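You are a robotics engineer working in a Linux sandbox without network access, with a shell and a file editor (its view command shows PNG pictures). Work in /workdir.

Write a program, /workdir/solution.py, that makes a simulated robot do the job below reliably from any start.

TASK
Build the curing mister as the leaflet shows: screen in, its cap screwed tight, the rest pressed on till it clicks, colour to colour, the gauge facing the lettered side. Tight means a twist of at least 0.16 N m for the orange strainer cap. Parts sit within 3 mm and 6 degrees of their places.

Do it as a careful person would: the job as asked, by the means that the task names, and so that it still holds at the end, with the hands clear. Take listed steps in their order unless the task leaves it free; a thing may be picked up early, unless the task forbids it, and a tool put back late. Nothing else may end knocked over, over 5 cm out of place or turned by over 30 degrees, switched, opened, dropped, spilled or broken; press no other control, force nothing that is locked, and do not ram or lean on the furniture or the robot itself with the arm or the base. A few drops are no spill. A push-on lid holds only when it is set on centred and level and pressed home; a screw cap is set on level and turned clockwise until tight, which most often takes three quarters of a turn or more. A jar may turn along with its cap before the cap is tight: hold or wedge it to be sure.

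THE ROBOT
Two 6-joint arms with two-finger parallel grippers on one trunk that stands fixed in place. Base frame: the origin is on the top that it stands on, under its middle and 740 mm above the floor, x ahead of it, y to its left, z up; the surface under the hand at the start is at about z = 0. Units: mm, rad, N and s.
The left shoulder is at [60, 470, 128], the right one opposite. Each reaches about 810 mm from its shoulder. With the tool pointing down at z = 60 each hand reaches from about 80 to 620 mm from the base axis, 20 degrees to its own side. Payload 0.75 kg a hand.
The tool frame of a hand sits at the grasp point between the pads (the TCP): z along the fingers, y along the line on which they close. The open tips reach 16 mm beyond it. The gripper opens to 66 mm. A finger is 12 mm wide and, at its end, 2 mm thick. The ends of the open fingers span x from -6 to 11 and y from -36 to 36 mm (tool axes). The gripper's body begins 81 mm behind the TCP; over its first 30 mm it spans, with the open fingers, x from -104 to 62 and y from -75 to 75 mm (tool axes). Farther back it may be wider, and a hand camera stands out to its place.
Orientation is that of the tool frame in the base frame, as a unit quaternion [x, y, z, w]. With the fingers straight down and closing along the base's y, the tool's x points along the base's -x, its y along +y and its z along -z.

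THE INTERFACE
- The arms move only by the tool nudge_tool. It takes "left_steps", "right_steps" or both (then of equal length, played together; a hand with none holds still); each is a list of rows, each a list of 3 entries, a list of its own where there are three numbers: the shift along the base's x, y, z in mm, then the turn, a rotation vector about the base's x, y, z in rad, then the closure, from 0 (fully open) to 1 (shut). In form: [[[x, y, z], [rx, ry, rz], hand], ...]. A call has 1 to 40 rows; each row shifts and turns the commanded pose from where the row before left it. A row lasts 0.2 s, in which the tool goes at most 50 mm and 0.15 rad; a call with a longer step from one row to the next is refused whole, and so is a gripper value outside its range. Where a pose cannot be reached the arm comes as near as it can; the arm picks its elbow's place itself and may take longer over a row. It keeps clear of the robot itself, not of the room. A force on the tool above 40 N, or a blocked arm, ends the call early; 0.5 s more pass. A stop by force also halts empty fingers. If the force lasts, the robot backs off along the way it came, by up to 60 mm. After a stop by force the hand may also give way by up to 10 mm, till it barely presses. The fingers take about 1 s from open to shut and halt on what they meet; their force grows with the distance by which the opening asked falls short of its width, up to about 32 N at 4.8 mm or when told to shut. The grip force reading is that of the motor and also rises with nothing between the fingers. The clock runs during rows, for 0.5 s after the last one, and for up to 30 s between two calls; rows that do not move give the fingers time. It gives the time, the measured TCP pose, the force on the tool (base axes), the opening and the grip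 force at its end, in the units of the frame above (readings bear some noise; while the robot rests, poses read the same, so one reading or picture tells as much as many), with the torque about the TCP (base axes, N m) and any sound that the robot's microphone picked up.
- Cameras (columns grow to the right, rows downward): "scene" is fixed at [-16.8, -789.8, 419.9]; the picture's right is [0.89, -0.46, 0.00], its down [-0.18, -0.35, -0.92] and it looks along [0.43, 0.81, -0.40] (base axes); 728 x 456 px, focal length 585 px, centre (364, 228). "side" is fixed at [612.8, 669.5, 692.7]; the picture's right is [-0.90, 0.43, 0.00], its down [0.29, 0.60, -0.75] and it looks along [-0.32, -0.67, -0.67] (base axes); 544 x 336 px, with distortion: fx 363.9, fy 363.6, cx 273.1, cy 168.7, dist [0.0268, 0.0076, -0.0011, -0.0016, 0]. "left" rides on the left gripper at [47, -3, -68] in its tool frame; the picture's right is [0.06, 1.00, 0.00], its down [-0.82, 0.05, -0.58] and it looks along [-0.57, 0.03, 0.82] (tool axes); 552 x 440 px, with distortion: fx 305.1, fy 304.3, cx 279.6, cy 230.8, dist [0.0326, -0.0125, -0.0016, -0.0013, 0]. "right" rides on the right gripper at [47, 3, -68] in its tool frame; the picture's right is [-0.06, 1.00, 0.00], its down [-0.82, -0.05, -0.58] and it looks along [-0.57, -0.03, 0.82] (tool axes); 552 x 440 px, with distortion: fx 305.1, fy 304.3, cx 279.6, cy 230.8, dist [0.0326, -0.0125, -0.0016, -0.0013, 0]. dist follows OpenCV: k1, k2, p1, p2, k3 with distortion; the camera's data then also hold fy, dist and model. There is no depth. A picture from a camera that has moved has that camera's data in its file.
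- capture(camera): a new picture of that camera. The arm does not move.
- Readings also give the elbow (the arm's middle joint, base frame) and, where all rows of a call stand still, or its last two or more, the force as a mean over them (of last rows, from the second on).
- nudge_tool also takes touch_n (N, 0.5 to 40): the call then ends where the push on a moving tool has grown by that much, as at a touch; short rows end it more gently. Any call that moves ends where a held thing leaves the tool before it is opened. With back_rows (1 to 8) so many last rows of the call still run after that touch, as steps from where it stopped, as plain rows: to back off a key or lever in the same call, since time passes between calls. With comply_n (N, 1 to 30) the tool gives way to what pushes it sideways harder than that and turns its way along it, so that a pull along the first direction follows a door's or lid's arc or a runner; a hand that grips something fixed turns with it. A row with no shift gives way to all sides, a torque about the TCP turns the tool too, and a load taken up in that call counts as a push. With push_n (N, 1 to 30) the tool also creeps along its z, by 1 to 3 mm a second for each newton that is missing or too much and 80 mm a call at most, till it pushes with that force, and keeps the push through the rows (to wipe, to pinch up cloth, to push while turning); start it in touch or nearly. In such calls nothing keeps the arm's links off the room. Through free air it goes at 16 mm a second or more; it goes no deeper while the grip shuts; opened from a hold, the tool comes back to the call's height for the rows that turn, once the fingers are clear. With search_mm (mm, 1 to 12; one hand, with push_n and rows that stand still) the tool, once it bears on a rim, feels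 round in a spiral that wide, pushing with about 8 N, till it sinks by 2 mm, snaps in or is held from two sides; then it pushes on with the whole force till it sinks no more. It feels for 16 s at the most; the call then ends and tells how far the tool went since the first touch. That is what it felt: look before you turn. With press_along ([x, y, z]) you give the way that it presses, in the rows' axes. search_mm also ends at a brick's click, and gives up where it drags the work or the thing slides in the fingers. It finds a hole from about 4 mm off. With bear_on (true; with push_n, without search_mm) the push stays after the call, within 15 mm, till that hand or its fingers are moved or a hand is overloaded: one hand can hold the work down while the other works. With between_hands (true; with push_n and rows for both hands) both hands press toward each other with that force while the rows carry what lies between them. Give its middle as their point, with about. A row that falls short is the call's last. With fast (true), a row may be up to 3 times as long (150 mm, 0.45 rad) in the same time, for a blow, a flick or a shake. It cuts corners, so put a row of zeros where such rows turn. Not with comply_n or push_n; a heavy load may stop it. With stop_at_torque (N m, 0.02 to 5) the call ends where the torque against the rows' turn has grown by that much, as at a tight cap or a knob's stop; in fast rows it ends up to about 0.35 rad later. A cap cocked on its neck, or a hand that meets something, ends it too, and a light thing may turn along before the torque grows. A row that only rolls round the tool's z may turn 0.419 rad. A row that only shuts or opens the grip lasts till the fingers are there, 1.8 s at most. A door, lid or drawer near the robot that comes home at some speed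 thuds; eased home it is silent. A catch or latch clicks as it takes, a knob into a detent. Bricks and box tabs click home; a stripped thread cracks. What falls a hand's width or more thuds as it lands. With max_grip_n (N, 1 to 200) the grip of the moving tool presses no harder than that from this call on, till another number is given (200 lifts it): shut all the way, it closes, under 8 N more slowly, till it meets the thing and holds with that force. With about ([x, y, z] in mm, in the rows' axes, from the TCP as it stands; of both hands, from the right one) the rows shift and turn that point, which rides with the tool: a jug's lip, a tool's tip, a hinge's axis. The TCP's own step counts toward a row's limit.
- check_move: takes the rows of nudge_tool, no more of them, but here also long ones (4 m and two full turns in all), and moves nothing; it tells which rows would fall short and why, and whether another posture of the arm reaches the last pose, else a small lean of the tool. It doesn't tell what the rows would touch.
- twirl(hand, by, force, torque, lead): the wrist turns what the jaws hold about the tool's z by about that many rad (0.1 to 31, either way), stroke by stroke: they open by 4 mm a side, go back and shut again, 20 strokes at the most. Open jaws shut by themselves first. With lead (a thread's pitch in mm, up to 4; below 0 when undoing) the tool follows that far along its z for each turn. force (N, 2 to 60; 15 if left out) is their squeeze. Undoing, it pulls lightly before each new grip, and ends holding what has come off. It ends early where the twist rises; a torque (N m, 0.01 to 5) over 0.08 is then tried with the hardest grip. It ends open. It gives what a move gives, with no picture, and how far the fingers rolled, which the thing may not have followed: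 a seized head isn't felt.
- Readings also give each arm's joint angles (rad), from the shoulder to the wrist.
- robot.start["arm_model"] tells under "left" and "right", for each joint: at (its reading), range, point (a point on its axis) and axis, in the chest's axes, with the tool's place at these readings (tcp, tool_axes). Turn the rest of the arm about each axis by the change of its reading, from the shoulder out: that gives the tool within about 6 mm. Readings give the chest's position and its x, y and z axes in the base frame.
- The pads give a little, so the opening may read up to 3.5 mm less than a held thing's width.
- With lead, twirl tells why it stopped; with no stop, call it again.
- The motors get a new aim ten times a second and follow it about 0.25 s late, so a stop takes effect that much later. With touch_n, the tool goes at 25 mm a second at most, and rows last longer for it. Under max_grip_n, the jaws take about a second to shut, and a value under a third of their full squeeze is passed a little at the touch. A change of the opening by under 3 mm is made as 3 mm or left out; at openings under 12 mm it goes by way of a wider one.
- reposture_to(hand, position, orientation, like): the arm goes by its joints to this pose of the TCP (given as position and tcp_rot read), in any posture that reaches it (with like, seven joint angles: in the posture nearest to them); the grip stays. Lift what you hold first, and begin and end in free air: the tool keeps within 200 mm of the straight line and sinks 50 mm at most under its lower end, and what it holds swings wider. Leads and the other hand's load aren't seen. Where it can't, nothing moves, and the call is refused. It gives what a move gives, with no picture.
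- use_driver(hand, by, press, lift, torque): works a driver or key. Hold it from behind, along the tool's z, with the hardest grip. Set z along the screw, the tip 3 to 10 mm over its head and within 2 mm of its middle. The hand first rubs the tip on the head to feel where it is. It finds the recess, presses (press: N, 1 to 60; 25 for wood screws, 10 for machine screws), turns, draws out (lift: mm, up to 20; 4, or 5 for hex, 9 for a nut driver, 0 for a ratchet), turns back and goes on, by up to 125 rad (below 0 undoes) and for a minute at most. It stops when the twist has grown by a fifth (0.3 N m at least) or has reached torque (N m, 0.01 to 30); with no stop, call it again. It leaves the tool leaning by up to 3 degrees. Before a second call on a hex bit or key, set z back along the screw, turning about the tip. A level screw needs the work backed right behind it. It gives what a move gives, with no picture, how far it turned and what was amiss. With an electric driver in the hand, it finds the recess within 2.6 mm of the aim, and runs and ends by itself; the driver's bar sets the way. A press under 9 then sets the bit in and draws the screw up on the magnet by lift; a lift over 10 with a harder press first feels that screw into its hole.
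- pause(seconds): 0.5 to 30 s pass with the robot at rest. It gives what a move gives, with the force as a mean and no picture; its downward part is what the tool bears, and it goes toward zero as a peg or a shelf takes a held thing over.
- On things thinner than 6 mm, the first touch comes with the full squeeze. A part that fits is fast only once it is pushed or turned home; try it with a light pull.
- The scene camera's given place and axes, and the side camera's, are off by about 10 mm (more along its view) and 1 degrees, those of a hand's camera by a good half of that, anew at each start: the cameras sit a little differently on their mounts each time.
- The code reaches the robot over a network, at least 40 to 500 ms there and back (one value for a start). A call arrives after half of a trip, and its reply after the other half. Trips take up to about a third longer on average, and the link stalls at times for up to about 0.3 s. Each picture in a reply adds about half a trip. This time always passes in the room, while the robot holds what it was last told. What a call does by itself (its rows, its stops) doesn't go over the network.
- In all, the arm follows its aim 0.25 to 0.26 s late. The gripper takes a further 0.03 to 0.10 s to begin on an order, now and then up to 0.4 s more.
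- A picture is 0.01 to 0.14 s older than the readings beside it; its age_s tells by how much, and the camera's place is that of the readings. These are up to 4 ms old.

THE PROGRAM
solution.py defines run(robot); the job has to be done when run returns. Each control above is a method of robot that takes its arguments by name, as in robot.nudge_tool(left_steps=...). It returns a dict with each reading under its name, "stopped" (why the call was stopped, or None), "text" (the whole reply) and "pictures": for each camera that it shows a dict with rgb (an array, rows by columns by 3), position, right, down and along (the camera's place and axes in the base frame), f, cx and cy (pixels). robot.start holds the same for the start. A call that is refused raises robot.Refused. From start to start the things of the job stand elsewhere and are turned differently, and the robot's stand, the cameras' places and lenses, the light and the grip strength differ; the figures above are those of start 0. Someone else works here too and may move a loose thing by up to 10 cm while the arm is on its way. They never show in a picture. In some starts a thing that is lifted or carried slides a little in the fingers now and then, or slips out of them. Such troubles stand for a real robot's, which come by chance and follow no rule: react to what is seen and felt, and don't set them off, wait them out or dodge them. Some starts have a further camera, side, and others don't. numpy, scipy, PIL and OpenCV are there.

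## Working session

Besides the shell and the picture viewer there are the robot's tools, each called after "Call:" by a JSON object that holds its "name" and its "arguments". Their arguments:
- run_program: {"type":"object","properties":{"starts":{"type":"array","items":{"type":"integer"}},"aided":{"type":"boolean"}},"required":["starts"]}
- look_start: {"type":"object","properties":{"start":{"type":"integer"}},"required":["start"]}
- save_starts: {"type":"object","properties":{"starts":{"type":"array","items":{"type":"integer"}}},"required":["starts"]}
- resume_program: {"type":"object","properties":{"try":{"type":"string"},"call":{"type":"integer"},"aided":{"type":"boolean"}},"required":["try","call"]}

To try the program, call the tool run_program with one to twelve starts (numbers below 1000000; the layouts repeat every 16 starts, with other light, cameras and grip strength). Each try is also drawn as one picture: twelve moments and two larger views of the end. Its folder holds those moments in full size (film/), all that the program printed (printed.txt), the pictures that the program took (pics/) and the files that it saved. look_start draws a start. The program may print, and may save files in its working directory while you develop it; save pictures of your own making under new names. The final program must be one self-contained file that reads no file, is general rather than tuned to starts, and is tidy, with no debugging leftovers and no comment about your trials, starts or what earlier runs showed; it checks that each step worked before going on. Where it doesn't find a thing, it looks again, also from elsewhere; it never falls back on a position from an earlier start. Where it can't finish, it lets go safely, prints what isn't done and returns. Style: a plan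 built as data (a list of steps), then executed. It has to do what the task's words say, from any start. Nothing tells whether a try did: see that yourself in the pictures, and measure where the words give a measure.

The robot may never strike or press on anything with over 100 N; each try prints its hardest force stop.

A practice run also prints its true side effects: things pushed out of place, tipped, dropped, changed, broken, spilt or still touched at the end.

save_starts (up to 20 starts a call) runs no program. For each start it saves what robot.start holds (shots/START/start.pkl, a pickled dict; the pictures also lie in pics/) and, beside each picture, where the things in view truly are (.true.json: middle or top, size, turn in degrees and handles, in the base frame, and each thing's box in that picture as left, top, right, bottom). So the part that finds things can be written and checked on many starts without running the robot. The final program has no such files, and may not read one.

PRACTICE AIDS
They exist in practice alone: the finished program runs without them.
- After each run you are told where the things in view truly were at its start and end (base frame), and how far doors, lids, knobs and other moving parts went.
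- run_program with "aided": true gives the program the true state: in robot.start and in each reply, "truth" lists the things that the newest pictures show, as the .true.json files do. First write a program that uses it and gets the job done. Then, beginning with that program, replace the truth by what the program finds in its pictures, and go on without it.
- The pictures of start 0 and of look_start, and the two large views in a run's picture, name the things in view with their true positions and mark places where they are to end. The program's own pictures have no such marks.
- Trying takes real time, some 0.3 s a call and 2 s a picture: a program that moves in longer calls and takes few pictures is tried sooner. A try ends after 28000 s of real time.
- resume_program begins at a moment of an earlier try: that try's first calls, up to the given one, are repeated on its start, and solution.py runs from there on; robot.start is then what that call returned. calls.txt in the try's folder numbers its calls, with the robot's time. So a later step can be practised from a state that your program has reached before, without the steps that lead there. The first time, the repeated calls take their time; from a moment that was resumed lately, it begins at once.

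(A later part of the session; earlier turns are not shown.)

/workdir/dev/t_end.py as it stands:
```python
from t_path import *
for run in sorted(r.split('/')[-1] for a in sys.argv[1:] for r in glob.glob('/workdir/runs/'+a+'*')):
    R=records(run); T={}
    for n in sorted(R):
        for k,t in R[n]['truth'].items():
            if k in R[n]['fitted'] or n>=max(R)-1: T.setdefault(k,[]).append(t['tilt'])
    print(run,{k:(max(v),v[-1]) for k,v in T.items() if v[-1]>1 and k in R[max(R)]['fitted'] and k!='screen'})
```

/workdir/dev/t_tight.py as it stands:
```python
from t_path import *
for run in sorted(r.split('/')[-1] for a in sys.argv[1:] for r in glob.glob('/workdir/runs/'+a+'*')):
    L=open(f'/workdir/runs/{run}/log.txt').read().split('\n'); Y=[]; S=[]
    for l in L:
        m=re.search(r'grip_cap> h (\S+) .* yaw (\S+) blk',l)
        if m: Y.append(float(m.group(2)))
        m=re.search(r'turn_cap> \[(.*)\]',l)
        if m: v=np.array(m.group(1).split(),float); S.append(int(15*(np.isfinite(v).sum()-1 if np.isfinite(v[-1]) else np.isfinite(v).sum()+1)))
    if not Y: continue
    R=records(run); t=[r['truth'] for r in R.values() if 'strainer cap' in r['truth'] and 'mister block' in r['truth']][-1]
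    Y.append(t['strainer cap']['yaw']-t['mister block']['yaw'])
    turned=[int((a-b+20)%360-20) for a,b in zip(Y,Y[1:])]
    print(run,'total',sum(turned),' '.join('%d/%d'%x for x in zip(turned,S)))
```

Call:
{"name": "run_program", "arguments": {"starts": [84,86,92,93,94,95,96,97,98,99,100,101], "aided": true}}

```text
start 84: the program ran to its end; ended at 1566 s after 896 calls; force stops 0; side effects: none; picture: runs/029_start84/film.png
truly, at the start (base frame, mm): mister block middle [376.0, 28.0, 36.0], turned 89.0 degrees; strainer screen middle [155.0, 221.0, 11.0], turned -88.0 degrees; red riser middle [380.0, -358.0, 22.0], turned -84.0 degrees; red nozzle middle [552.0, -239.0, 10.0], turned 71.0 degrees; red tap knob middle [249.0, -260.0, 26.0], turned -150.0 degrees; yellow riser middle [413.0, -315.0, 64.0], turned -90.0 degrees; yellow nozzle middle [469.0, -447.0, 10.0], turned -95.0 degrees; yellow tap knob middle [244.0, -118.0, 26.0], turned -162.0 degrees; green riser middle [413.0, -245.0, 76.0], turned -90.0 degrees; green nozzle middle [360.0, -210.0, 21.0], turned -115.0 degrees; green tap knob middle [314.0, -291.0, 26.0], turned -58.0 degrees; pressure gauge middle [442.0, 363.0, 22.0], turned 124.0 degrees; blue hose tail middle [363.0, 321.0, 22.0], turned -138.0 degrees; black drain cap middle [233.0, 263.0, 22.0], turned -2.0 degrees; orange strainer cap middle [245.0, 421.0, 33.0], turned 82.0 degrees; mister ware board middle [353.0, 50.0, 12.0], turned -90.0 degrees
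truly, at the end (base frame, mm): mister block middle [372.0, 20.0, 36.0], turned 89.0 degrees; strainer screen middle [348.0, -95.0, 58.0], turned 76.0 degrees; red riser middle [342.0, 35.0, 79.0], turned -127.0 degrees; red nozzle middle [342.0, 35.0, 123.0], turned 127.0 degrees; red tap knob middle [403.0, 35.0, 54.0], turned 39.0 degrees; yellow riser middle [343.0, 88.0, 92.0], turned 76.0 degrees; yellow nozzle middle [343.0, 88.0, 147.0], turned 67.0 degrees; yellow tap knob middle [404.0, 88.0, 54.0], turned 132.0 degrees; green riser middle [343.0, 141.0, 104.0], turned 167.0 degrees; green nozzle middle [343.0, 141.0, 172.0], turned -103.0 degrees; green tap knob middle [404.0, 141.0, 54.0], turned -46.0 degrees; pressure gauge middle [341.0, -25.0, 70.0], turned 91.0 degrees; blue hose tail middle [402.0, -30.0, 63.0], turned -33.0 degrees; black drain cap middle [407.0, -98.0, 50.0], turned -39.0 degrees; orange strainer cap middle [347.0, -95.0, 66.0], turned -76.0 degrees; yellow cloth middle [119.0, 672.0, 21.0], its own corners [[70.0, 698.0, 1.0], [133.0, 585.0, 3.0], [111.0, 724.0, 53.0], [172.0, 772.0, 1.0]], 18% lying open

start 86: the program ran to its end; ended at 1511 s after 869 calls; force stops 0; side effects: none; picture: runs/029_start86/film.png
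truly, at the start (base frame, mm): mister block middle [323.0, 22.0, 36.0], turned -163.0 degrees; strainer screen middle [200.0, 199.0, 33.0], turned -23.0 degrees; red riser middle [531.0, -179.0, 16.0], turned 120.0 degrees; red nozzle middle [375.0, -215.0, 21.0], turned 156.0 degrees; red tap knob middle [169.0, -265.0, 14.0], turned 86.0 degrees; yellow riser middle [413.0, -315.0, 64.0], turned -90.0 degrees; yellow nozzle middle [427.0, -354.0, 21.0], turned -169.0 degrees; yellow tap knob middle [206.0, -150.0, 26.0], turned -4.0 degrees; green riser middle [413.0, -245.0, 76.0], turned -90.0 degrees; green nozzle middle [313.0, -118.0, 21.0], turned 155.0 degrees; green tap knob middle [302.0, -252.0, 26.0], turned -26.0 degrees; pressure gauge middle [447.0, 274.0, 22.0], turned -176.0 degrees; blue hose tail middle [436.0, 347.0, 22.0], turned 31.0 degrees; black drain cap middle [162.0, 284.0, 10.0], turned 119.0 degrees; orange strainer cap middle [309.0, 427.0, 33.0], turned -111.0 degrees; mister ware board middle [353.0, 50.0, 12.0], turned -90.0 degrees
truly, at the end (base frame, mm): mister block middle [318.0, 25.0, 36.0], turned -159.0 degrees; strainer screen middle [433.0, 43.0, 58.0], turned -148.0 degrees; red riser middle [314.0, -8.0, 79.0], turned 159.0 degrees; red nozzle middle [314.0, -9.0, 123.0], turned -42.0 degrees; red tap knob middle [293.0, 49.0, 54.0], turned -48.0 degrees; yellow riser middle [264.0, -27.0, 92.0], turned 118.0 degrees; yellow nozzle middle [265.0, -27.0, 148.0], turned -15.0 degrees; yellow tap knob middle [243.0, 30.0, 54.0], turned 151.0 degrees; green riser middle [215.0, -46.0, 104.0], turned -180.0 degrees; green nozzle middle [215.0, -46.0, 173.0], turned -39.0 degrees; green tap knob middle [193.0, 11.0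, 54.0], turned -86.0 degrees; pressure gauge middle [370.0, 13.0, 70.0], turned -159.0 degrees; blue hose tail middle [353.0, 72.0, 63.0], turned 70.0 degrees; black drain cap middle [415.0, 100.0, 50.0], turned 11.0 degrees; orange strainer cap middle [434.0, 43.0, 66.0], turned 80.0 degrees; yellow cloth middle [119.0, 672.0, 21.0], its own corners [[70.0, 698.0, 1.0], [133.0, 585.0, 3.0], [111.0, 724.0, 53.0], [172.0, 772.0, 1.0]], 18% lying open

start 92: the program ran to its end; ended at 1765 s after 972 calls; force stops 0; side effects: none; picture: runs/029_start92/film.png
truly, at the start (base frame, mm): mister block middle [437.0, 69.0, 36.0], turned -97.0 degrees; strainer screen middle [344.0, 308.0, 33.0], turned 99.0 degrees; red riser middle [499.0, -251.0, 21.0], turned -88.0 degrees; red nozzle middle [363.0, -200.0, 21.0], turned 43.0 degrees; red tap knob middle [322.0, -251.0, 26.0], turned -86.0 degrees; yellow riser middle [413.0, -315.0, 64.0], turned -90.0 degrees; yellow nozzle middle [466.0, -368.0, 22.0], turned 134.0 degrees; yellow tap knob middle [162.0, -220.0, 14.0], turned 15.0 degrees; green riser middle [413.0, -245.0, 76.0], turned -90.0 degrees; green nozzle middle [481.0, -288.0, 21.0], turned 112.0 degrees; green tap knob middle [134.0, -326.0, 14.0], turned -5.0 degrees; pressure gauge middle [503.0, 282.0, 22.0], turned -65.0 degrees; blue hose tail middle [483.0, 385.0, 22.0], turned 119.0 degrees; black drain cap middle [297.0, 281.0, 22.0], turned 0.0 degrees; orange strainer cap middle [223.0, 274.0, 33.0], turned -89.0 degrees; mister ware board middle [353.0, 50.0, 12.0], turned -90.0 degrees
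truly, at the end (base frame, mm): mister block middle [433.0, 66.0, 36.0], turned -99.0 degrees; strainer screen middle [475.0, 176.0, 58.0], turned -102.0 degrees; red riser middle [460.0, 47.0, 79.0], turned 127.0 degrees; red nozzle middle [460.0, 47.0, 122.0], turned 173.0 degrees; red tap knob middle [400.0, 56.0, 54.0], turned 54.0 degrees; yellow riser middle [452.0, -5.0, 92.0], turned 111.0 degrees; yellow nozzle middle [452.0, -5.0, 148.0], turned 161.0 degrees; yellow tap knob middle [392.0, 4.0, 54.0], turned -157.0 degrees; green riser middle [444.0, -58.0, 104.0], turned -29.0 degrees; green nozzle middle [444.0, -58.0, 172.0], turned -53.0 degrees; green tap knob middle [384.0, -48.0, 54.0], turned -122.0 degrees; pressure gauge middle [470.0, 106.0, 70.0], turned -99.0 degrees; blue hose tail middle [410.0, 121.0, 63.0], turned -168.0 degrees; black drain cap middle [416.0, 189.0, 50.0], turned -79.0 degrees; orange strainer cap middle [475.0, 176.0, 66.0], turned 58.0 degrees; yellow cloth middle [119.0, 672.0, 21.0], its own corners [[70.0, 698.0, 1.0], [133.0, 585.0, 3.0], [111.0, 724.0, 53.0], [172.0, 772.0, 1.0]], 18% lying open

start 93: the program ran to its end; ended at 1753 s after 1008 calls; force stops 0; side effects: none; picture: runs/029_start93/film.png
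truly, at the start (base frame, mm): mister block middle [360.0, 7.0, 36.0], turned -23.0 degrees; strainer screen middle [356.0, 431.0, 33.0], turned 161.0 degrees; red riser middle [531.0, -247.0, 16.0], turned 83.0 degrees; red nozzle middle [326.0, -336.0, 21.0], turned -48.0 degrees; red tap knob middle [164.0, -260.0, 14.0], turned 25.0 degrees; yellow riser middle [413.0, -315.0, 64.0], turned -90.0 degrees; yellow nozzle middle [497.0, -355.0, 21.0], turned -103.0 degrees; yellow tap knob middle [229.0, -167.0, 26.0], turned 44.0 degrees; green riser middle [413.0, -245.0, 76.0], turned -90.0 degrees; green nozzle middle [335.0, -298.0, 21.0], turned -121.0 degrees; green tap knob middle [257.0, -318.0, 26.0], turned 69.0 degrees; pressure gauge middle [434.0, 341.0, 22.0], turned -179.0 degrees; blue hose tail middle [496.0, 339.0, 22.0], turned -133.0 degrees; black drain cap middle [284.0, 359.0, 22.0], turned 127.0 degrees; mister ware board middle [353.0, 50.0, 12.0], turned -90.0 degrees; mister leaflet middle [635.0, 74.0, 133.0], turned -89.0 degrees
truly, at the end (base frame, mm): mister block middle [348.0, -1.0, 36.0], turned -29.0 degrees; strainer screen middle [259.0, 75.0, 58.0], turned 85.0 degrees; red riser middle [376.0, 18.0, 79.0], turned 27.0 degrees; red nozzle middle [376.0, 18.0, 122.0], turned -138.0 degrees; red tap knob middle [347.0, -35.0, 54.0], turned -161.0 degrees; yellow riser middle [422.0, -7.0, 92.0], turned 165.0 degrees; yellow nozzle middle [422.0, -7.0, 147.0], turned 177.0 degrees; yellow tap knob middle [393.0, -61.0, 54.0], turned 12.0 degrees; green riser middle [469.0, -33.0, 104.0], turned -40.0 degrees; green nozzle middle [404.0, -20.0, 47.0], turned 19.0 degrees; green tap knob middle [439.0, -86.0, 54.0], turned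 -80.0 degrees; pressure gauge middle [323.0, 47.0, 70.0], turned -30.0 degrees; blue hose tail middle [290.0, -4.0, 63.0], turned -10.0 degrees; black drain cap middle [227.0, 24.0, 50.0], turned 9.0 degrees; orange strainer cap middle [259.0, 76.0, 66.0], turned 97.0 degrees; yellow cloth middle [119.0, 672.0, 21.0], its own corners [[70.0, 698.0, 1.0], [133.0, 585.0, 3.0], [111.0, 724.0, 53.0], [172.0, 772.0, 1.0]], 18% lying open
not done: green nozzle: no grip leads to the seat

start 94: the program ran to its end; ended at 1791 s after 927 calls; force stops 0; side effects: none; picture: runs/029_start94/film.png
truly, at the start (base frame, mm): mister block middle [350.0, 85.0, 36.0], turned 98.0 degrees; strainer screen middle [194.0, 252.0, 33.0], turned -115.0 degrees; red riser middle [368.0, -330.0, 22.0], turned -87.0 degrees; red nozzle middle [428.0, -352.0, 22.0], turned 173.0 degrees; red tap knob middle [311.0, -260.0, 26.0], turned 37.0 degrees; yellow riser middle [413.0, -315.0, 64.0], turned -90.0 degrees; yellow nozzle middle [487.0, -320.0, 22.0], turned -174.0 degrees; yellow tap knob middle [226.0, -142.0, 26.0], turned -112.0 degrees; green riser middle [413.0, -245.0, 76.0], turned -90.0 degrees; green nozzle middle [480.0, -201.0, 22.0], turned 173.0 degrees; green tap knob middle [273.0, -333.0, 26.0], turned 126.0 degrees; pressure gauge middle [452.0, 371.0, 22.0], turned -135.0 degrees; blue hose tail middle [385.0, 360.0, 22.0], turned -86.0 degrees; black drain cap middle [224.0, 378.0, 22.0], turned 172.0 degrees; orange strainer cap middle [263.0, 328.0, 33.0], turned -15.0 degrees; mister ware board middle [353.0, 50.0, 12.0], turned -90.0 degrees
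truly, at the end (base frame, mm): mister block middle [346.0, 90.0, 36.0], turned 99.0 degrees; strainer screen middle [341.0, -27.0, 58.0], turned 118.0 degrees; red riser middle [314.0, 100.0, 79.0], turned -100.0 degrees; red nozzle middle [314.0, 100.0, 122.0], turned -103.0 degrees; red tap knob middle [375.0, 110.0, 54.0], turned 71.0 degrees; yellow riser middle [306.0, 152.0, 92.0], turned -17.0 degrees; yellow nozzle middle [306.0, 152.0, 147.0], turned -101.0 degrees; yellow tap knob middle [366.0, 162.0, 54.0], turned 118.0 degrees; green riser middle [298.0, 205.0, 104.0], turned 58.0 degrees; green nozzle middle [298.0, 205.0, 172.0], turned 161.0 degrees; green tap knob middle [358.0, 214.0, 54.0], turned 99.0 degrees; pressure gauge middle [324.0, 41.0, 70.0], turned 103.0 degrees; blue hose tail middle [385.0, 45.0, 63.0], turned -154.0 degrees; black drain cap middle [401.0, -21.0, 50.0], turned -117.0 degrees; orange strainer cap middle [341.0, -27.0, 66.0], turned -172.0 degrees; yellow cloth middle [119.0, 672.0, 21.0], its own corners [[70.0, 698.0, 1.0], [133.0, 585.0, 3.0], [111.0, 724.0, 53.0], [172.0, 772.0, 1.0]], 18% lying open

start 95: the program ran to its end; ended at 1836 s after 913 calls; force stops 0; side effects: none; picture: runs/029_start95/film.png
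truly, at the start (base frame, mm): mister block middle [324.0, -35.0, 36.0], turned 178.0 degrees; strainer screen middle [196.0, 203.0, 33.0], turned -164.0 degrees; red riser middle [465.0, -345.0, 20.0], turned -164.0 degrees; red nozzle middle [488.0, -270.0, 21.0], turned 144.0 degrees; red tap knob middle [223.0, -307.0, 26.0], turned -99.0 degrees; yellow riser middle [410.0, -304.0, 64.0], turned -90.0 degrees; yellow nozzle middle [349.0, -282.0, 21.0], turned -135.0 degrees; yellow tap knob middle [122.0, -202.0, 14.0], turned -168.0 degrees; green riser middle [410.0, -234.0, 76.0], turned -90.0 degrees; green nozzle middle [347.0, -341.0, 21.0], turned -160.0 degrees; green tap knob middle [271.0, -417.0, 14.0], turned -134.0 degrees; pressure gauge middle [514.0, 402.0, 22.0], turned -59.0 degrees; blue hose tail middle [419.0, 318.0, 22.0], turned -112.0 degrees; black drain cap middle [212.0, 332.0, 22.0], turned 148.0 degrees; orange strainer cap middle [262.0, 451.0, 33.0], turned 146.0 degrees; mister ware board middle [352.0, 61.0, 12.0], turned -90.0 degrees
truly, at the end (base frame, mm): mister block middle [316.0, -44.0, 36.0], turned 174.0 degrees; strainer screen middle [428.0, -79.0, 58.0], turned 86.0 degrees; red riser middle [298.0, -72.0, 79.0], turned -11.0 degrees; red nozzle middle [298.0, -72.0, 122.0], turned -36.0 degrees; red tap knob middle [304.0, -11.0, 54.0], turned 6.0 degrees; yellow riser middle [245.0, -67.0, 92.0], turned -42.0 degrees; yellow nozzle middle [245.0, -67.0, 147.0], turned -90.0 degrees; yellow tap knob middle [251.0, -6.0, 54.0], turned 15.0 degrees; green riser middle [192.0, -61.0, 104.0], turned -61.0 degrees; green nozzle middle [192.0, -61.0, 172.0], turned -104.0 degrees; green tap knob middle [198.0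, -1.0, 54.0], turned 125.0 degrees; pressure gauge middle [357.0, -78.0, 70.0], turned 174.0 degrees; blue hose tail middle [368.0, -18.0, 63.0], turned 63.0 degrees; black drain cap middle [437.0, -19.0, 50.0], turned 24.0 degrees; orange strainer cap middle [428.0, -79.0, 66.0], turned -41.0 degrees; teal t-shirt middle [126.0, -716.0, 46.0], its own corners (two of the hem, then the upper outer ends) [[225.0, -759.0, 2.0], [193.0, -740.0, 2.0], [223.0, -676.0, 31.0], [222.0, -690.0, 4.0]], the middle of its top edge [68.0, -695.0, 79.0], 12% lying open

start 96: the program ran to its end; ended at 1474 s after 848 calls; force stops 0; side effects: none; picture: runs/029_start96/film.png
truly, at the start (base frame, mm): mister block middle [371.0, 174.0, 36.0], turned -179.0 degrees; strainer screen middle [162.0, 213.0, 21.0], turned 159.0 degrees; red riser middle [355.0, -176.0, 22.0], turned -179.0 degrees; red nozzle middle [480.0, -338.0, 22.0], turned 60.0 degrees; red tap knob middle [195.0, -386.0, 14.0], turned 1.0 degrees; yellow riser middle [413.0, -315.0, 64.0], turned -90.0 degrees; yellow nozzle middle [326.0, -397.0, 10.0], turned -112.0 degrees; yellow tap knob middle [292.0, -187.0, 26.0], turned 21.0 degrees; green riser middle [413.0, -245.0, 76.0], turned -90.0 degrees; green nozzle middle [454.0, -282.0, 22.0], turned -172.0 degrees; green tap knob middle [269.0, -347.0, 26.0], turned -13.0 degrees; pressure gauge middle [386.0, 285.0, 22.0], turned -53.0 degrees; blue hose tail middle [509.0, 308.0, 22.0], turned 107.0 degrees; black drain cap middle [161.0, 304.0, 10.0], turned 162.0 degrees; orange strainer cap middle [259.0, 392.0, 33.0], turned 71.0 degrees; mister ware board middle [353.0, 50.0, 12.0], turned -90.0 degrees
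truly, at the end (base frame, mm): mister block middle [363.0, 173.0, 36.0], turned -177.0 degrees; strainer screen middle [479.0, 154.0, 58.0], turned 96.0 degrees; red riser middle [349.0, 142.0, 79.0], turned -92.0 degrees; red nozzle middle [349.0, 142.0, 122.0], turned -80.0 degrees; red tap knob middle [346.0, 203.0, 54.0], turned -40.0 degrees; yellow riser middle [296.0, 139.0, 92.0], turned -158.0 degrees; yellow tap knob middle [293.0, 200.0, 54.0], turned -53.0 degrees; green riser middle [243.0, 137.0, 104.0], turned 25.0 degrees; green nozzle middle [243.0, 137.0, 173.0], turned -117.0 degrees; green tap knob middle [240.0, 198.0, 54.0], turned 54.0 degrees; pressure gauge middle [409.0, 145.0, 70.0], turned -177.0 degrees; blue hose tail middle [411.0, 206.0, 63.0], turned -75.0 degrees; black drain cap middle [479.0, 214.0, 50.0], turned 69.0 degrees; orange strainer cap middle [479.0, 154.0, 66.0], turned -77.0 degrees; yellow cloth middle [119.0, 672.0, 21.0], its own corners [[70.0, 698.0, 1.0], [133.0, 585.0, 3.0], [111.0, 724.0, 53.0], [172.0, 772.0, 1.0]], 18% lying open; teal t-shirt middle [127.0, -716.0, 46.0], its own corners (two of the hem, then the upper outer ends) [[225.0, -759.0, 2.0], [193.0, -740.0, 2.0], [224.0, -676.0, 31.0], [223.0, -690.0, 4.0]], the middle of its top edge [68.0, -695.0, 79.0], 12% lying open

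start 97: the program ran to its end; ended at 1400 s after 800 calls; force stops 0; side effects: none; picture: runs/029_start97/film.png
truly, at the start (base frame, mm): mister block middle [356.0, 97.0, 36.0], turned -70.0 degrees; strainer screen middle [337.0, 467.0, 33.0], turned 178.0 degrees; red riser middle [493.0, -343.0, 22.0], turned 110.0 degrees; red nozzle middle [455.0, -349.0, 22.0], turned -59.0 degrees; red tap knob middle [285.0, -330.0, 26.0], turned -172.0 degrees; yellow riser middle [413.0, -315.0, 64.0], turned -90.0 degrees; yellow nozzle middle [498.0, -244.0, 22.0], turned -124.0 degrees; yellow tap knob middle [159.0, -207.0, 14.0], turned -153.0 degrees; green riser middle [413.0, -245.0, 76.0], turned -90.0 degrees; green nozzle middle [451.0, -189.0, 22.0], turned -145.0 degrees; green tap knob middle [311.0, -388.0, 14.0], turned -170.0 degrees; pressure gauge middle [483.0, 291.0, 22.0], turned -30.0 degrees; blue hose tail middle [497.0, 350.0, 22.0], turned 132.0 degrees; black drain cap middle [237.0, 326.0, 22.0], turned 109.0 degrees; orange strainer cap middle [137.0, 337.0, 21.0], turned -86.0 degrees; mister ware board middle [353.0, 50.0, 12.0], turned -90.0 degrees
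truly, at the end (base frame, mm): mister block middle [346.0, 93.0, 36.0], turned -70.0 degrees; strainer screen middle [330.0, 209.0, 58.0], turned -73.0 degrees; red riser middle [379.0, 89.0, 79.0], turned -178.0 degrees; red nozzle middle [379.0, 89.0, 122.0], turned -141.0 degrees; red tap knob middle [322.0, 68.0, 54.0], turned -57.0 degrees; yellow riser middle [397.0, 39.0, 92.0], turned 175.0 degrees; yellow nozzle middle [397.0, 39.0, 147.0], turned -172.0 degrees; yellow tap knob middle [340.0, 18.0, 54.0], turned 34.0 degrees; green riser middle [415.0, -11.0, 104.0], turned 149.0 degrees; green nozzle middle [415.0, -11.0, 172.0], turned -119.0 degrees; green tap knob middle [357.0, -32.0, 54.0], turned -10.0 degrees; pressure gauge middle [359.0, 145.0, 70.0], turned -70.0 degrees; blue hose tail middle [300.0, 130.0, 63.0], turned -147.0 degrees; black drain cap middle [273.0, 192.0, 50.0], turned 85.0 degrees; orange strainer cap middle [330.0, 209.0, 66.0], turned -106.0 degrees; yellow cloth middle [119.0, 672.0, 21.0], its own corners [[70.0, 698.0, 1.0], [133.0, 585.0, 3.0], [111.0, 724.0, 53.0], [172.0, 772.0, 1.0]], 18% lying open

start 98: the program ran to its end; ended at 1559 s after 923 calls; force stops 0; side effects: none; picture: runs/029_start98/film.png
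truly, at the start (base frame, mm): mister block middle [371.0, 68.0, 36.0], turned -179.0 degrees; strainer screen middle [326.0, 397.0, 33.0], turned -166.0 degrees; red riser middle [472.0, -230.0, 22.0], turned 123.0 degrees; red nozzle middle [495.0, -305.0, 22.0], turned -1.0 degrees; red tap knob middle [252.0, -413.0, 14.0], turned -100.0 degrees; yellow riser middle [413.0, -315.0, 64.0], turned -90.0 degrees; yellow nozzle middle [395.0, -181.0, 22.0], turned -87.0 degrees; yellow tap knob middle [174.0, -223.0, 14.0], turned -34.0 degrees; green riser middle [413.0, -245.0, 76.0], turned -90.0 degrees; green nozzle middle [378.0, -365.0, 22.0], turned -104.0 degrees; green tap knob middle [275.0, -282.0, 26.0], turned 25.0 degrees; pressure gauge middle [436.0, 377.0, 22.0], turned 60.0 degrees; blue hose tail middle [499.0, 372.0, 22.0], turned -72.0 degrees; black drain cap middle [267.0, 312.0, 22.0], turned -117.0 degrees; orange strainer cap middle [192.0, 323.0, 33.0], turned 110.0 degrees; mister ware board middle [353.0, 50.0, 12.0], turned -90.0 degrees
truly, at the end (base frame, mm): mister block middle [354.0, 73.0, 36.0], turned -175.0 degrees; strainer screen middle [470.0, 60.0, 58.0], turned -60.0 degrees; red riser middle [342.0, 42.0, 79.0], turned -57.0 degrees; red nozzle middle [342.0, 42.0, 122.0], turned -59.0 degrees; red tap knob middle [336.0, 102.0, 54.0], turned 65.0 degrees; yellow riser middle [289.0, 37.0, 92.0], turned -147.0 degrees; yellow nozzle middle [289.0, 37.0, 147.0], turned -27.0 degrees; yellow tap knob middle [283.0, 97.0, 54.0], turned -94.0 degrees; green riser middle [236.0, 32.0, 104.0], turned 20.0 degrees; green nozzle middle [236.0, 32.0, 173.0], turned -100.0 degrees; green tap knob middle [230.0, 92.0,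 54.0], turned -138.0 degrees; pressure gauge middle [401.0, 47.0, 70.0], turned -174.0 degrees; blue hose tail middle [401.0, 109.0, 63.0], turned -25.0 degrees; black drain cap middle [468.0, 120.0, 50.0], turned 108.0 degrees; orange strainer cap middle [471.0, 60.0, 66.0], turned -119.0 degrees; yellow cloth middle [119.0, 672.0, 21.0], its own corners [[70.0, 698.0, 1.0], [133.0, 585.0, 3.0], [111.0, 724.0, 53.0], [172.0, 772.0, 1.0]], 18% lying open

start 99: the program ran to its end; ended at 1659 s after 902 calls; force stops 0; side effects: none; picture: runs/029_start99/film.png
truly, at the start (base frame, mm): mister block middle [323.0, 78.0, 36.0], turned -172.0 degrees; strainer screen middle [314.0, 375.0, 33.0], turned 137.0 degrees; red riser middle [338.0, -379.0, 16.0], turned -59.0 degrees; red nozzle middle [485.0, -301.0, 21.0], turned 94.0 degrees; red tap knob middle [213.0, -281.0, 26.0], turned -30.0 degrees; yellow riser middle [413.0, -315.0, 64.0], turned -90.0 degrees; yellow nozzle middle [500.0, -185.0, 22.0], turned 116.0 degrees; yellow tap knob middle [99.0, -68.0, 14.0], turned -130.0 degrees; green riser middle [413.0, -245.0, 76.0], turned -90.0 degrees; green nozzle middle [457.0, -232.0, 22.0], turned 119.0 degrees; green tap knob middle [309.0, -310.0, 26.0], turned -32.0 degrees; pressure gauge middle [401.0, 400.0, 22.0], turned -120.0 degrees; blue hose tail middle [406.0, 349.0, 22.0], turned -130.0 degrees; orange strainer cap middle [194.0, 341.0, 33.0], turned -133.0 degrees; mister ware board middle [353.0, 50.0, 12.0], turned -90.0 degrees; mister leaflet middle [634.0, 46.0, 133.0], turned -91.0 degrees
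truly, at the end (base frame, mm): mister block middle [312.0, 81.0, 36.0], turned -166.0 degrees; strainer screen middle [429.0, 86.0, 58.0], turned -92.0 degrees; red riser middle [304.0, 48.0, 79.0], turned -101.0 degrees; red nozzle middle [304.0, 48.0, 122.0], turned -71.0 degrees; red tap knob middle [290.0, 108.0, 54.0], turned -22.0 degrees; yellow riser middle [253.0, 36.0, 92.0], turned -150.0 degrees; yellow nozzle middle [253.0, 36.0, 147.0], turned -17.0 degrees; yellow tap knob middle [238.0, 95.0, 54.0], turned 93.0 degrees; green riser middle [202.0, 23.0, 104.0], turned 55.0 degrees; green nozzle middle [201.0, 23.0, 172.0], turned -3.0 degrees; green tap knob middle [187.0, 82.0, 54.0], turned 69.0 degrees; pressure gauge middle [363.0, 63.0, 70.0], turned -165.0 degrees; blue hose tail middle [353.0, 123.0, 63.0], turned -35.0 degrees; black drain cap middle [418.0, 145.0, 50.0], turned -116.0 degrees; orange strainer cap middle [429.0, 86.0, 66.0], turned 2.0 degrees; yellow cloth middle [119.0, 672.0, 21.0], its own corners [[70.0, 698.0, 1.0], [133.0, 585.0, 3.0], [111.0, 724.0, 53.0], [172.0, 772.0, 1.0]], 18% lying open

start 100: the program ran to its end; ended at 1682 s after 967 calls; force stops 0; side effects: none; picture: runs/029_start100/film.png
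truly, at the start (base frame, mm): mister block middle [376.0, 28.0, 36.0], turned 89.0 degrees; strainer screen middle [156.0, 221.0, 11.0], turned -88.0 degrees; red riser middle [380.0, -358.0, 22.0], turned -84.0 degrees; red nozzle middle [552.0, -239.0, 10.0], turned 71.0 degrees; red tap knob middle [249.0, -260.0, 26.0], turned -150.0 degrees; yellow riser middle [413.0, -315.0, 64.0], turned -90.0 degrees; yellow nozzle middle [469.0, -447.0, 10.0], turned -95.0 degrees; yellow tap knob middle [244.0, -118.0, 26.0], turned -162.0 degrees; green riser middle [413.0, -245.0, 76.0], turned -90.0 degrees; green nozzle middle [360.0, -210.0, 21.0], turned -115.0 degrees; green tap knob middle [314.0, -291.0, 26.0], turned -58.0 degrees; pressure gauge middle [443.0, 363.0, 22.0], turned 124.0 degrees; blue hose tail middle [363.0, 320.0, 22.0], turned -138.0 degrees; black drain cap middle [233.0, 263.0, 22.0], turned -2.0 degrees; orange strainer cap middle [245.0, 421.0, 33.0], turned 82.0 degrees; mister ware board middle [353.0, 50.0, 12.0], turned -90.0 degrees
truly, at the end (base frame, mm): mister block middle [356.0, 5.0, 36.0], turned 86.0 degrees; strainer screen middle [324.0, -109.0, 58.0], turned 71.0 degrees; red riser middle [327.0, 22.0, 79.0], turned 178.0 degrees; red nozzle middle [327.0, 22.0, 122.0], turned 121.0 degrees; red tap knob middle [388.0, 17.0, 54.0], turned 43.0 degrees; yellow riser middle [330.0, 74.0, 92.0], turned 173.0 degrees; yellow nozzle middle [330.0, 74.0, 147.0], turned 67.0 degrees; yellow tap knob middle [391.0, 70.0, 54.0], turned 140.0 degrees; green riser middle [334.0, 127.0, 104.0], turned 154.0 degrees; green nozzle middle [334.0, 127.0, 173.0], turned -106.0 degrees; green tap knob middle [395.0, 123.0, 54.0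], turned -54.0 degrees; pressure gauge middle [323.0, -38.0, 70.0], turned 86.0 degrees; blue hose tail middle [383.0, -47.0, 63.0], turned -155.0 degrees; black drain cap middle [384.0, -116.0, 50.0], turned 141.0 degrees; orange strainer cap middle [324.0, -109.0, 66.0], turned -87.0 degrees; yellow cloth middle [119.0, 672.0, 21.0], its own corners [[70.0, 698.0, 1.0], [133.0, 585.0, 3.0], [111.0, 724.0, 53.0], [172.0, 772.0, 1.0]], 18% lying open

start 101: the program ran to its end; ended at 1782 s after 1026 calls; force stops 0; side effects: none; picture: runs/029_start101/film.png
truly, at the start (base frame, mm): mister block middle [375.0, 56.0, 36.0], turned 50.0 degrees; strainer screen middle [370.0, 439.0, 33.0], turned 159.0 degrees; red riser middle [469.0, -291.0, 22.0], turned -141.0 degrees; red nozzle middle [462.0, -232.0, 22.0], turned 4.0 degrees; red tap knob middle [203.0, -302.0, 26.0], turned -82.0 degrees; yellow riser middle [413.0, -325.0, 64.0], turned -90.0 degrees; yellow nozzle middle [378.0, -218.0, 22.0], turned -115.0 degrees; yellow tap knob middle [282.0, -131.0, 26.0], turned 119.0 degrees; green riser middle [413.0, -255.0, 76.0], turned -90.0 degrees; green nozzle middle [389.0, -375.0, 22.0], turned -147.0 degrees; green tap knob middle [284.0, -295.0, 26.0], turned 52.0 degrees; pressure gauge middle [472.0, 301.0, 22.0], turned 156.0 degrees; blue hose tail middle [380.0, 288.0, 22.0], turned -111.0 degrees; black drain cap middle [241.0, 421.0, 22.0], turned -103.0 degrees; orange strainer cap middle [156.0, 282.0, 21.0], turned -86.0 degrees; mister ware board middle [355.0, 40.0, 12.0], turned -90.0 degrees
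truly, at the end (base frame, mm): mister block middle [259.0, 11.0, 36.0], turned 41.0 degrees; strainer screen middle [157.0, -46.0, 58.0], turned 18.0 degrees; red riser middle [251.0, 43.0, 79.0], turned -70.0 degrees; red nozzle middle [250.0, 44.0, 124.0], turned 113.0 degrees; red tap knob middle [291.0, -3.0, 54.0], turned 167.0 degrees; yellow riser middle [291.0, 78.0, 92.0], turned -116.0 degrees; yellow nozzle middle [290.0, 78.0, 148.0], turned 117.0 degrees; yellow tap knob middle [331.0, 32.0, 54.0], turned 145.0 degrees; green riser middle [331.0, 113.0, 104.0], turned 32.0 degrees; green nozzle middle [331.0, 113.0, 173.0], turned 82.0 degrees; green tap knob middle [371.0, 67.0, 54.0], turned -134.0 degrees; pressure gauge middle [205.0, 4.0, 70.0], turned 41.0 degrees; blue hose tail middle [242.0, -45.0, 63.0], turned -12.0 degrees; black drain cap middle [194.0, -94.0, 50.0], turned -97.0 degrees; orange strainer cap middle [157.0, -47.0, 66.0], turned -10.0 degrees; yellow cloth middle [119.0, 672.0, 21.0], its own corners [[70.0, 698.0, 1.0], [133.0, 585.0, 3.0], [111.0, 724.0, 53.0], [172.0, 772.0, 1.0]], 18% lying open
```

```bash
cd /workdir; grep -n "SETBACK\|VALUEERROR\|REFUSED\|!! stopped [^N]\|!! short\|make_room\|loosen_all\|NO ROUTE\|thud" runs/029*/log.txt | cut -c10-170 | awk -F: '{k=$1; c[k]++; if (c[k]<=12) print}'; for s in runs/029_start{100,101,93}; do echo -n "${s: -3}: "; grep -o "\(grip_cap\|sits_right\)>.*blk.*" $s/log.txt | sed 's/grip_cap.*blk/g/; s/sits_right.*blk/s/; s/\.0//g; s/ \[/[/; s/, /,/; s/\] /]/' | uniq | tr '\n' ' '; echo; done; grep "sits_right" runs/029_start96/log.txt | cut -c1-150; cd dev; python3 t_end.py 029; python3 t_tight.py 029
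```

```text
start100/log.txt:81: 200   367   49    SETBACK in grip_cap it is not seen on the well
start100/log.txt:106: 264   471   52    SETBACK in grip_cap it is not seen on the well
start101/log.txt:360: 684  1184   81   SETBACK in press_on it is not seen on its seat
start92/log.txt:358: 678  1231   81    !! short ["right hand out of reach, approached as far as the arm can: row 28 (row 28: the arm would meet the robot's body;
start92/log.txt:359: 679  1233   81    SETBACK in pick the arm was stopped on its way
start92/log.txt:418: 761  1385   88    !! short ["right hand out of reach, approached as far as the arm can: row 3 (row 3: the arm would meet the robot's body; s
start92/log.txt:419: 762  1386   88     !! short ["right hand out of reach, approached as far as the arm can: row 1 (row 1: the arm would meet the robot's body; 
start92/log.txt:422: 766  1392   88    SETBACK in pick the hand does not get there
start92/log.txt:511: 907  1647   99    SETBACK in lower_onto the block is not where it was
start93/log.txt:268: 531   898   62     !! stopped None heard thud
start93/log.txt:278: 543   921   63   SETBACK in press_on it is not seen on its seat
start93/log.txt:372: 681  1170   73   route> NO ROUTE
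start93/log.txt:373: 681  1170   73   make_room green nozzle
start93/log.txt:374: 681  1170   73     route> NO ROUTE
start93/log.txt:375: 681  1170   73     route> NO ROUTE
start93/log.txt:376: 681  1170   74     route> NO ROUTE
start93/log.txt:377: 681  1170   74     route> NO ROUTE
start93/log.txt:379: 681  1170   74    SETBACK in make_room no grip leads to the seat
start93/log.txt:384: 689  1180   75   route> NO ROUTE
start93/log.txt:385: 689  1180   75   make_room green nozzle
start93/log.txt:386: 689  1180   75     route> NO ROUTE
start97/log.txt:52: 127   239   47    !! short ["left hand out of reach, approached as far as the arm can: row 3 (row 3: the arm would meet the robot's body; sho
start97/log.txt:53: 128   240   47     !! short ["left hand out of reach, approached as far as the arm can: row 1 (row 1: the arm would meet the robot's body; sh
start97/log.txt:56: 132   245   47    SETBACK in pick the hand does not get there
start97/log.txt:66: 147   267   49    !! short ["left hand out of reach, approached as far as the arm can: row 3 (row 3: the arm would meet the robot's body; sho
start97/log.txt:67: 148   268   49     !! short ["left hand out of reach, approached as far as the arm can: row 1 (row 1: the arm would meet the robot's body; sh
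start97/log.txt:70: 152   273   49    SETBACK in pick the hand does not get there
100: s[376,28]89 g[376,28]89 g[375,27]89 s[372,25]88 g[372,25]88 g[370,23]87 s[368,20]86 g[367,20]86 g[367,19]86 g[365,18]86 g[365,17]86 s[363,13]86 s[362,11]86 s[362,10]87 s[361,9]87 s[360,8]87 s[360,9]87 s[358,7]87 s[357,6]87 s[356,5]86 
101: s[375,56]50 g[374,57]50 g[374,55]50 g[374,56]50 g[374,55]50 g[374,56]50 s[373,56]50 s[372,54]50 s[372,55]50 s[371,54]50 s[272,0]55 s[262,15]43 s[260,13]42 s[260,11]42 s[259,10]41 s[259,11]41 
t93: s[360,7]-23 g[359,8]-23 g[359,9]-23 g[359,10]-23 g[359,11]-23 g[359,12]-24 s[356,9]-25 s[354,6]-26 s[353,3]-27 s[352,2]-27 s[351,2]-27 s[352,2]-27 s[350,0]-28 s[349,-1]-28 s[349,-2]-29 s[348,-1]-29 
 114   201   39   sits_right> True err [-3.  3. -0.] tilt 0/0 TRUE off [-0. -0.  0.] tilt 0 yaw -87 blk [371.0, 174.0] -179.0
 366   625   51   sits_right> True err [-3.6  3.5 -0.2] tilt 0/0 TRUE off [-1.  1.  0.] tilt 0 yaw -158 blk [366.0, 174.0] -178.0
 400   696   53   sits_right> True err [-4.3  3.4 -0.6] tilt 0/0 TRUE off [-1.  0.  0.] tilt 0 yaw 19 blk [366.0, 173.0] -178.0
 431   752   55   sits_right> True err [-3.5  4.3 -0.1] tilt 0/0 TRUE off [-1. -1.  0.] tilt 0 yaw 85 blk [365.0, 172.0] -178.0
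 465   810   57   sits_right> True err [-3.9  2.9 -1.2] tilt 0/1 TRUE off [-1.  0.  1.] tilt 1 yaw 61 blk [365.0, 171.0] -178.0
 500   877   59   sits_right> True err [-4.   3.5 -0.1] tilt 0/2 TRUE off [-1. -1.  0.] tilt 2 yaw 151 blk [365.0, 171.0] -178.0
 532   933   62   sits_right> True err [-2.3  3.5 -0. ] tilt 0/1 TRUE off [-1.  0.  0.] tilt 1 yaw 97 blk [365.0, 171.0] -178.0
 606  1057   68   sits_right> True err [-2.5  4.6 -0. ] tilt 0/0 TRUE off [-1. -1.  0.] tilt 0 yaw 0 blk [365.0, 171.0] -178.0
 660  1151   76   sits_right> True err [-2.3  3.  -0.3] tilt 0/0 TRUE off [-2. -1.  0.] tilt 0 yaw -129 blk [365.0, 171.0] -178.0
 693  1208   79   sits_right> True err [-2.9  3.9 -0.3] tilt 0/0 TRUE off [-2. -1.  0.] tilt 0 yaw 124 blk [365.0, 171.0] -178.0
 750  1303   84   sits_right> True err [-3.   4.2 -0.4] tilt 0/0 TRUE off [-2. -0.  0.] tilt 0 yaw 137 blk [365.0, 171.0] -178.0
 811  1405   92   sits_right> True err [-3.7  3.9  0. ] tilt 0/0 TRUE off [-1.  0.  0.] tilt 0 yaw 103 blk [364.0, 171.0] -178.0
 846  1470   99   sits_right> True err [-3.9  3.5 -0.1] tilt 0/0 TRUE off [-1. -1.  0.] tilt 0 yaw -114 blk [363.0, 173.0] -177.0
029_start100 {'green nozzle': (6, 2)}
029_start101 {'green nozzle': (4, 2), 'yellow nozzle': (7, 2), 'red nozzle': (18, 3)}
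029_start84 {'red nozzle': (3, 2)}
029_start86 {'green nozzle': (4, 2), 'yellow nozzle': (4, 2), 'red nozzle': (2, 2)}
029_start92 {}
029_start93 {}
029_start94 {}
029_start95 {}
029_start96 {}
029_start97 {}
029_start98 {'green nozzle': (4, 2)}
029_start99 {}
029_start100 total 1080 172/180 178/180 179/180 180/180 180/180 180/180 12/15 0/15 -1/15
029_start101 total 1081 184/180 180/180 180/180 180/180 181/180 164/150 11/15 1/15
029_start84 total 1080 179/180 173/180 167/180 179/180 181/180 179/180 13/15 10/15 -1/15
029_start86 total 1076 119/120 119/120 120/120 119/120 117/120 118/120 118/120 116/120 117/120 11/15 1/15 1/15
029_start92 total 1079 181/180 180/180 179/180 179/180 181/180 177/165 2/15 0/15
029_start93 total 1081 180/180 180/180 180/180 179/180 179/180 168/180 13/15 2/15 0/15
029_start94 total 1079 172/180 181/180 179/180 179/180 181/180 178/180 6/30 3/15 0/15
029_start95 total 1094 163/165 162/165 164/165 164/165 165/165 164/165 104/105 8/30 0/15
029_start96 total 1075 180/180 179/180 180/180 181/180 180/180 174/165 0/15 1/15
029_start97 total 1079 179/180 180/180 181/180 181/180 181/180 166/165 6/15 5/15
029_start98 total 1093 121/120 122/120 121/120 121/120 121/120 122/120 120/120 121/120 117/105 7/30 0/30
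029_start99 total 1082 180/180 179/180 181/180 181/180 179/180 176/165 1/15 5/15
```

```bash
cd /workdir && sed -n '/press_on green nozzle/,$p' runs/029_start93/log.txt | cut -c1-200 | head -75
```

```text
 467   791   58  press_on green nozzle
 467   791   58   inspect green nozzle
 474   803   59    locate> #77 green nozzle 0.90 err [ 2.3  2.3 -0.9] tilt 91/90
 474   803   60   route> right lean -95 r 10 cost 10.6 spot (array([ 227., -252.,   22.]), array([-0.1,  1. ,  0. ]))
 474   803   60   pick green nozzle
 478   810   60    judge #78 0.91 moved [ 0.3 -0.2 -0.4  0.8  1.4  0.2] err [ 2.6  2.2 -1.7] tilt 92/90
 479   811   60    settle> True [ 0.3 -0.3 -0.8]
 480   813   60    settle> True [1.  0.4 0.3]
 483   816   60    find_in_hand> #79 sup 0.84 n 98 change [ 0.8  0.  -0.6  0.   2.1 -0.2] y 0.1 w 17.7 err [ 3.1  2.2 -0.3] tilt 90/90
 483   816   60   set_down [ 226.73 -251.69   21.5 ]
 486   826   60    find_in_hand> #80 sup 0.91 n 97 change [ 0.  -0.  -0.  -0.  -0.1  0.1] y 0.0 w 17.7 err [ 3.3  1.6 -0.3] tilt 90/89
 488   828   60    settle> True [ 0.  -0.7  0.2]
 490   831   60    let_go F [-2.1, -2.9, 23.3] T [-0.26, 0.27, 0.15] w 17.7
 495   837   61    judge #81 0.94 moved [ 1.8 -1.1 -0.3 -1.3 -0.2 -1. ] err [ 3.4  1.8 -1.1] tilt 91/90
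 495   837   61   route> right lean 44 r 10 cost 5.1 spot None
 495   837   61   pick green nozzle
 499   848   61    judge #82 0.97 moved [-1.  -1.2 -0.4 -0.1 -0.   0. ] err [ 2.4  0.6 -1.6] tilt 91/90
 500   850   61    settle> True [-0.1 -0.2  0.4]
 501   852   61    settle> True [-0.9  0.2  0.8]
 504   855   61    find_in_hand> #83 sup 0.95 n 99 change [ 0.3 -0.3 -0.4  0.8 -2.6 -0.7] y -0.3 w 17.7 err [ 2.1  0.4 -0.5] tilt 89/89
 504   855   61   lower_onto 
 507   862   62    find_in_hand> #84 sup 0.82 n 98 change [ 0.  -0.   0.1  0.2  1.2 -0.2] y -0.3 w 17.7 err [ 0.3  4.4 -0.6] tilt 2/0
 507   862   62    take_in> #84 True sup 0.92 n 65 moved [-0.   0.1  0.5  0. ]
 509   864   62    find_in_hand> #85 sup 0.82 n 96 change [ 0.1  0.  -0.1  0.   0.  -0. ] y -0.3 w 17.7 err [ 0.4  4.3 -0.5] tilt 0/2
 509   864   62    take_in> #85 True sup 0.92 n 119 moved [ 0.8  0.5 -0.5 -0.1]
 512   868   62    settle> True [0.1 0.1 1.4]
 513   874   62    wiggle_to> over [-0.3 -0.8  9.4] entry 10.0 F [6.6, 5.8, 14.0] T [-0.34, 0.06, 0.04] w 17.7
 514   879   62    wiggle_to> over [ 0.9 -2.9  4.3] entry 10.0 F [3.9, 2.0, 11.4] T [-0.29, 0.26, 0.06] w 17.6
 514   879   62   press_home lean 42 q2 1.32
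 515   880   62    push over [ 0.8 -3.   4.3] tilt [ 0.2 -0.1 -0.1] F [9.3, 8.0, 16.1] T [-0.1, 0.03, -0.02] w 17.6
 516   881   62    push over [ 0.8 -3.6  4. ] tilt [-0.1 -0.2  0.2] F [3.9, 5.9, 12.1] T [0.44, -0.61, -0.09] w 17.6
 517   882   62    push over [ 0.7 -4.3  3.7] tilt [-0.3 -0.2 -0. ] F [17.3, 16.3, 23.4] T [0.59, -0.51, -0.03] w 17.6
 520   884   62    find_in_hand> #86 sup 0.85 n 88 change [ -4.9   0.2   2.6  -1.  -19.4   0.4] y -0.0 w 17.6 err [ 0.8  4.3 -0.2] tilt 18/21
 520   884   62    take_in> #86 True sup 0.92 n 150 moved [ 0.9  1.  -0.7 -0.1]
 520   884   62    press_on_ledge green nozzle 9.3
 524   891   62     push over [-2.4  1.9 19.3] tilt [-0.9 -0.6 -0.3] F [-9.8, -13.0, -4.9] T [0.29, -0.2, -0.03] w 32.6
 525   892   62      push over [-1.8  0.7 19.8] tilt [-0.8 -0.5 -0.2] F [-5.3, -2.9, 1.0] T [-0.32, 0.24, 0.0] w 32.6
 526   893   62      push over [ 0.1  0.7 20.9] tilt [-0.4 -0.8 -0.5] F [-3.2, -1.4, 1.2] T [-0.28, 0.32, 0.01] w 32.6
 526   893   62     settle> True [ 0.5 -0.5 -1. ]
 528   895   62     push over [ 3.3  1.5 19.1] tilt [ 0.1 -1.9 -0.4] F [11.1, 11.4, 16.7] T [-0.23, 0.14, 0.01] w 0.0
 529   896   62     push over [ 1.5 -0.2 18.3] tilt [-0.3 -1.7 -0.4] F [7.6, 7.7, 16.5] T [0.35, -0.61, -0.06] w 0.0
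 530   897   62     push over [ 0.2 -1.7 18.1] tilt [-0.5 -1.2 -0.7] F [5.7, 4.2, 17.2] T [0.63, -0.64, -0.05] w 0.0
 531   898   62     !! stopped None heard thud
 531   898   62     push over [-5.2 -5.3 -3.5] tilt [-3.4  1.6 -0.4] F [8.7, 9.0, 21.8] T [0.28, -0.19, 0.04] w 0.0
 531   898   62   let_go F [8.7, 9.0, 21.8] T [0.28, -0.19, 0.04] w 0.0
 536   905   62     take_in> #87 True sup 0.95 n 164 moved [-0.5 -0.3  0.3  0.1]
 536   905   62    fit_on_seat> #87 None
 540   912   62     take_in> #88 True sup 0.92 n 412 moved [ 0.1  0.3 -0.2  0. ]
 540   912   62    fit_on_seat> #88 None
 543   921   63     take_in> #89 True sup 0.92 n 969 moved [-0.2  0.2 -0.2 -0. ]
 543   921   63    fit_on_seat> #89 None
 543   921   63   sits_right> False err [ 65.5  -6.3 124.9] tilt 0/90 TRUE off [ -65.   11. -125.] tilt 90 yaw 48 blk [352.0, 2.0] -27.0
 543   921   63   SETBACK in press_on it is not seen on its seat
 543   921   63  recover 
 545   923   63  press_on yellow nozzle
 545   923   63   inspect yellow nozzle
 551   933   64    locate> #91 yellow nozzle 0.85 err [ 3.9  3.4 -1. ] tilt 90/90
 551   933   64   route> right lean -64 r 10 cost 8.2 spot None
 551   933   64   pick yellow nozzle
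 555   945   65    judge #92 0.97 moved [-1.3 -0.1 -0.2  0.1  0.6  0.3] err [ 2.6  3.3 -1.4] tilt 91/90
 558   949   65    settle> True [0.9 0.1 1.3]
 560   951   65    settle> True [0.2 0.5 0.2]
 563   955   65    find_in_hand> #93 sup 0.73 n 112 change [ 1.  -0.  -0.9  0.   0.9  0. ] y -0.0 w 17.9 err [ 3.8  2.8 -1.4] tilt 90/90
 563   955   65   lower_onto 
 566   963   66    find_in_hand> #94 sup 0.83 n 110 change [-0.1 -0.  -0.4  0.1  0.   0.2] y -0.1 w 17.9 err [-0.2  2.7  1.2] tilt 0/0
 566   963   66    take_in> #94 True sup 0.93 n 276 moved [0.8 0.2 1.3 0. ]
 568   965   66    find_in_hand> #95 sup 0.82 n 107 change [-0.   0.   0.   0.   0.1  0.1] y -0.1 w 17.9 err [0.2 2.7 0.4] tilt 0/0
 568   965   66    take_in> #95 True sup 0.92 n 263 moved [ 0.1  0.3 -0.1  0. ]
 569   966   66    settle> True [ 0.3 -0.3  0.2]
 570   972   66    wiggle_to> over [ 1.7 -0.3 10.6] entry 10.0 F [-0.1, -0.5, 11.2] T [-0.11, -0.18, -0.33] w 17.9
 571   977   66    wiggle_to> over [ 1.4 -0.2 10.6] entry 10.0 F [-2.1, -4.9, 13.4] T [-0.11, -0.13, -0.3] w 17.9
 573   979   66    find_in_hand> #96 sup 0.84 n 111 change [ 0.1 -0.  -0.1  0.   0.   0.1] y -0.1 w 17.9 err [-0.3  3.   0.2] tilt 0/0
 573   979   66    take_in> #96 True sup 0.97 n 255 moved [ 0.2  0.3 -0.   0. ]
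 574   980   66    settle> True [ 0.4 -0.3  0.6]
 575   986   66    wiggle_to> over [-1.6  0.6 10.9] entry 10.0 F [2.0, 4.6, 10.7] T [-0.27, -0.24, -0.34] w 17.9
```

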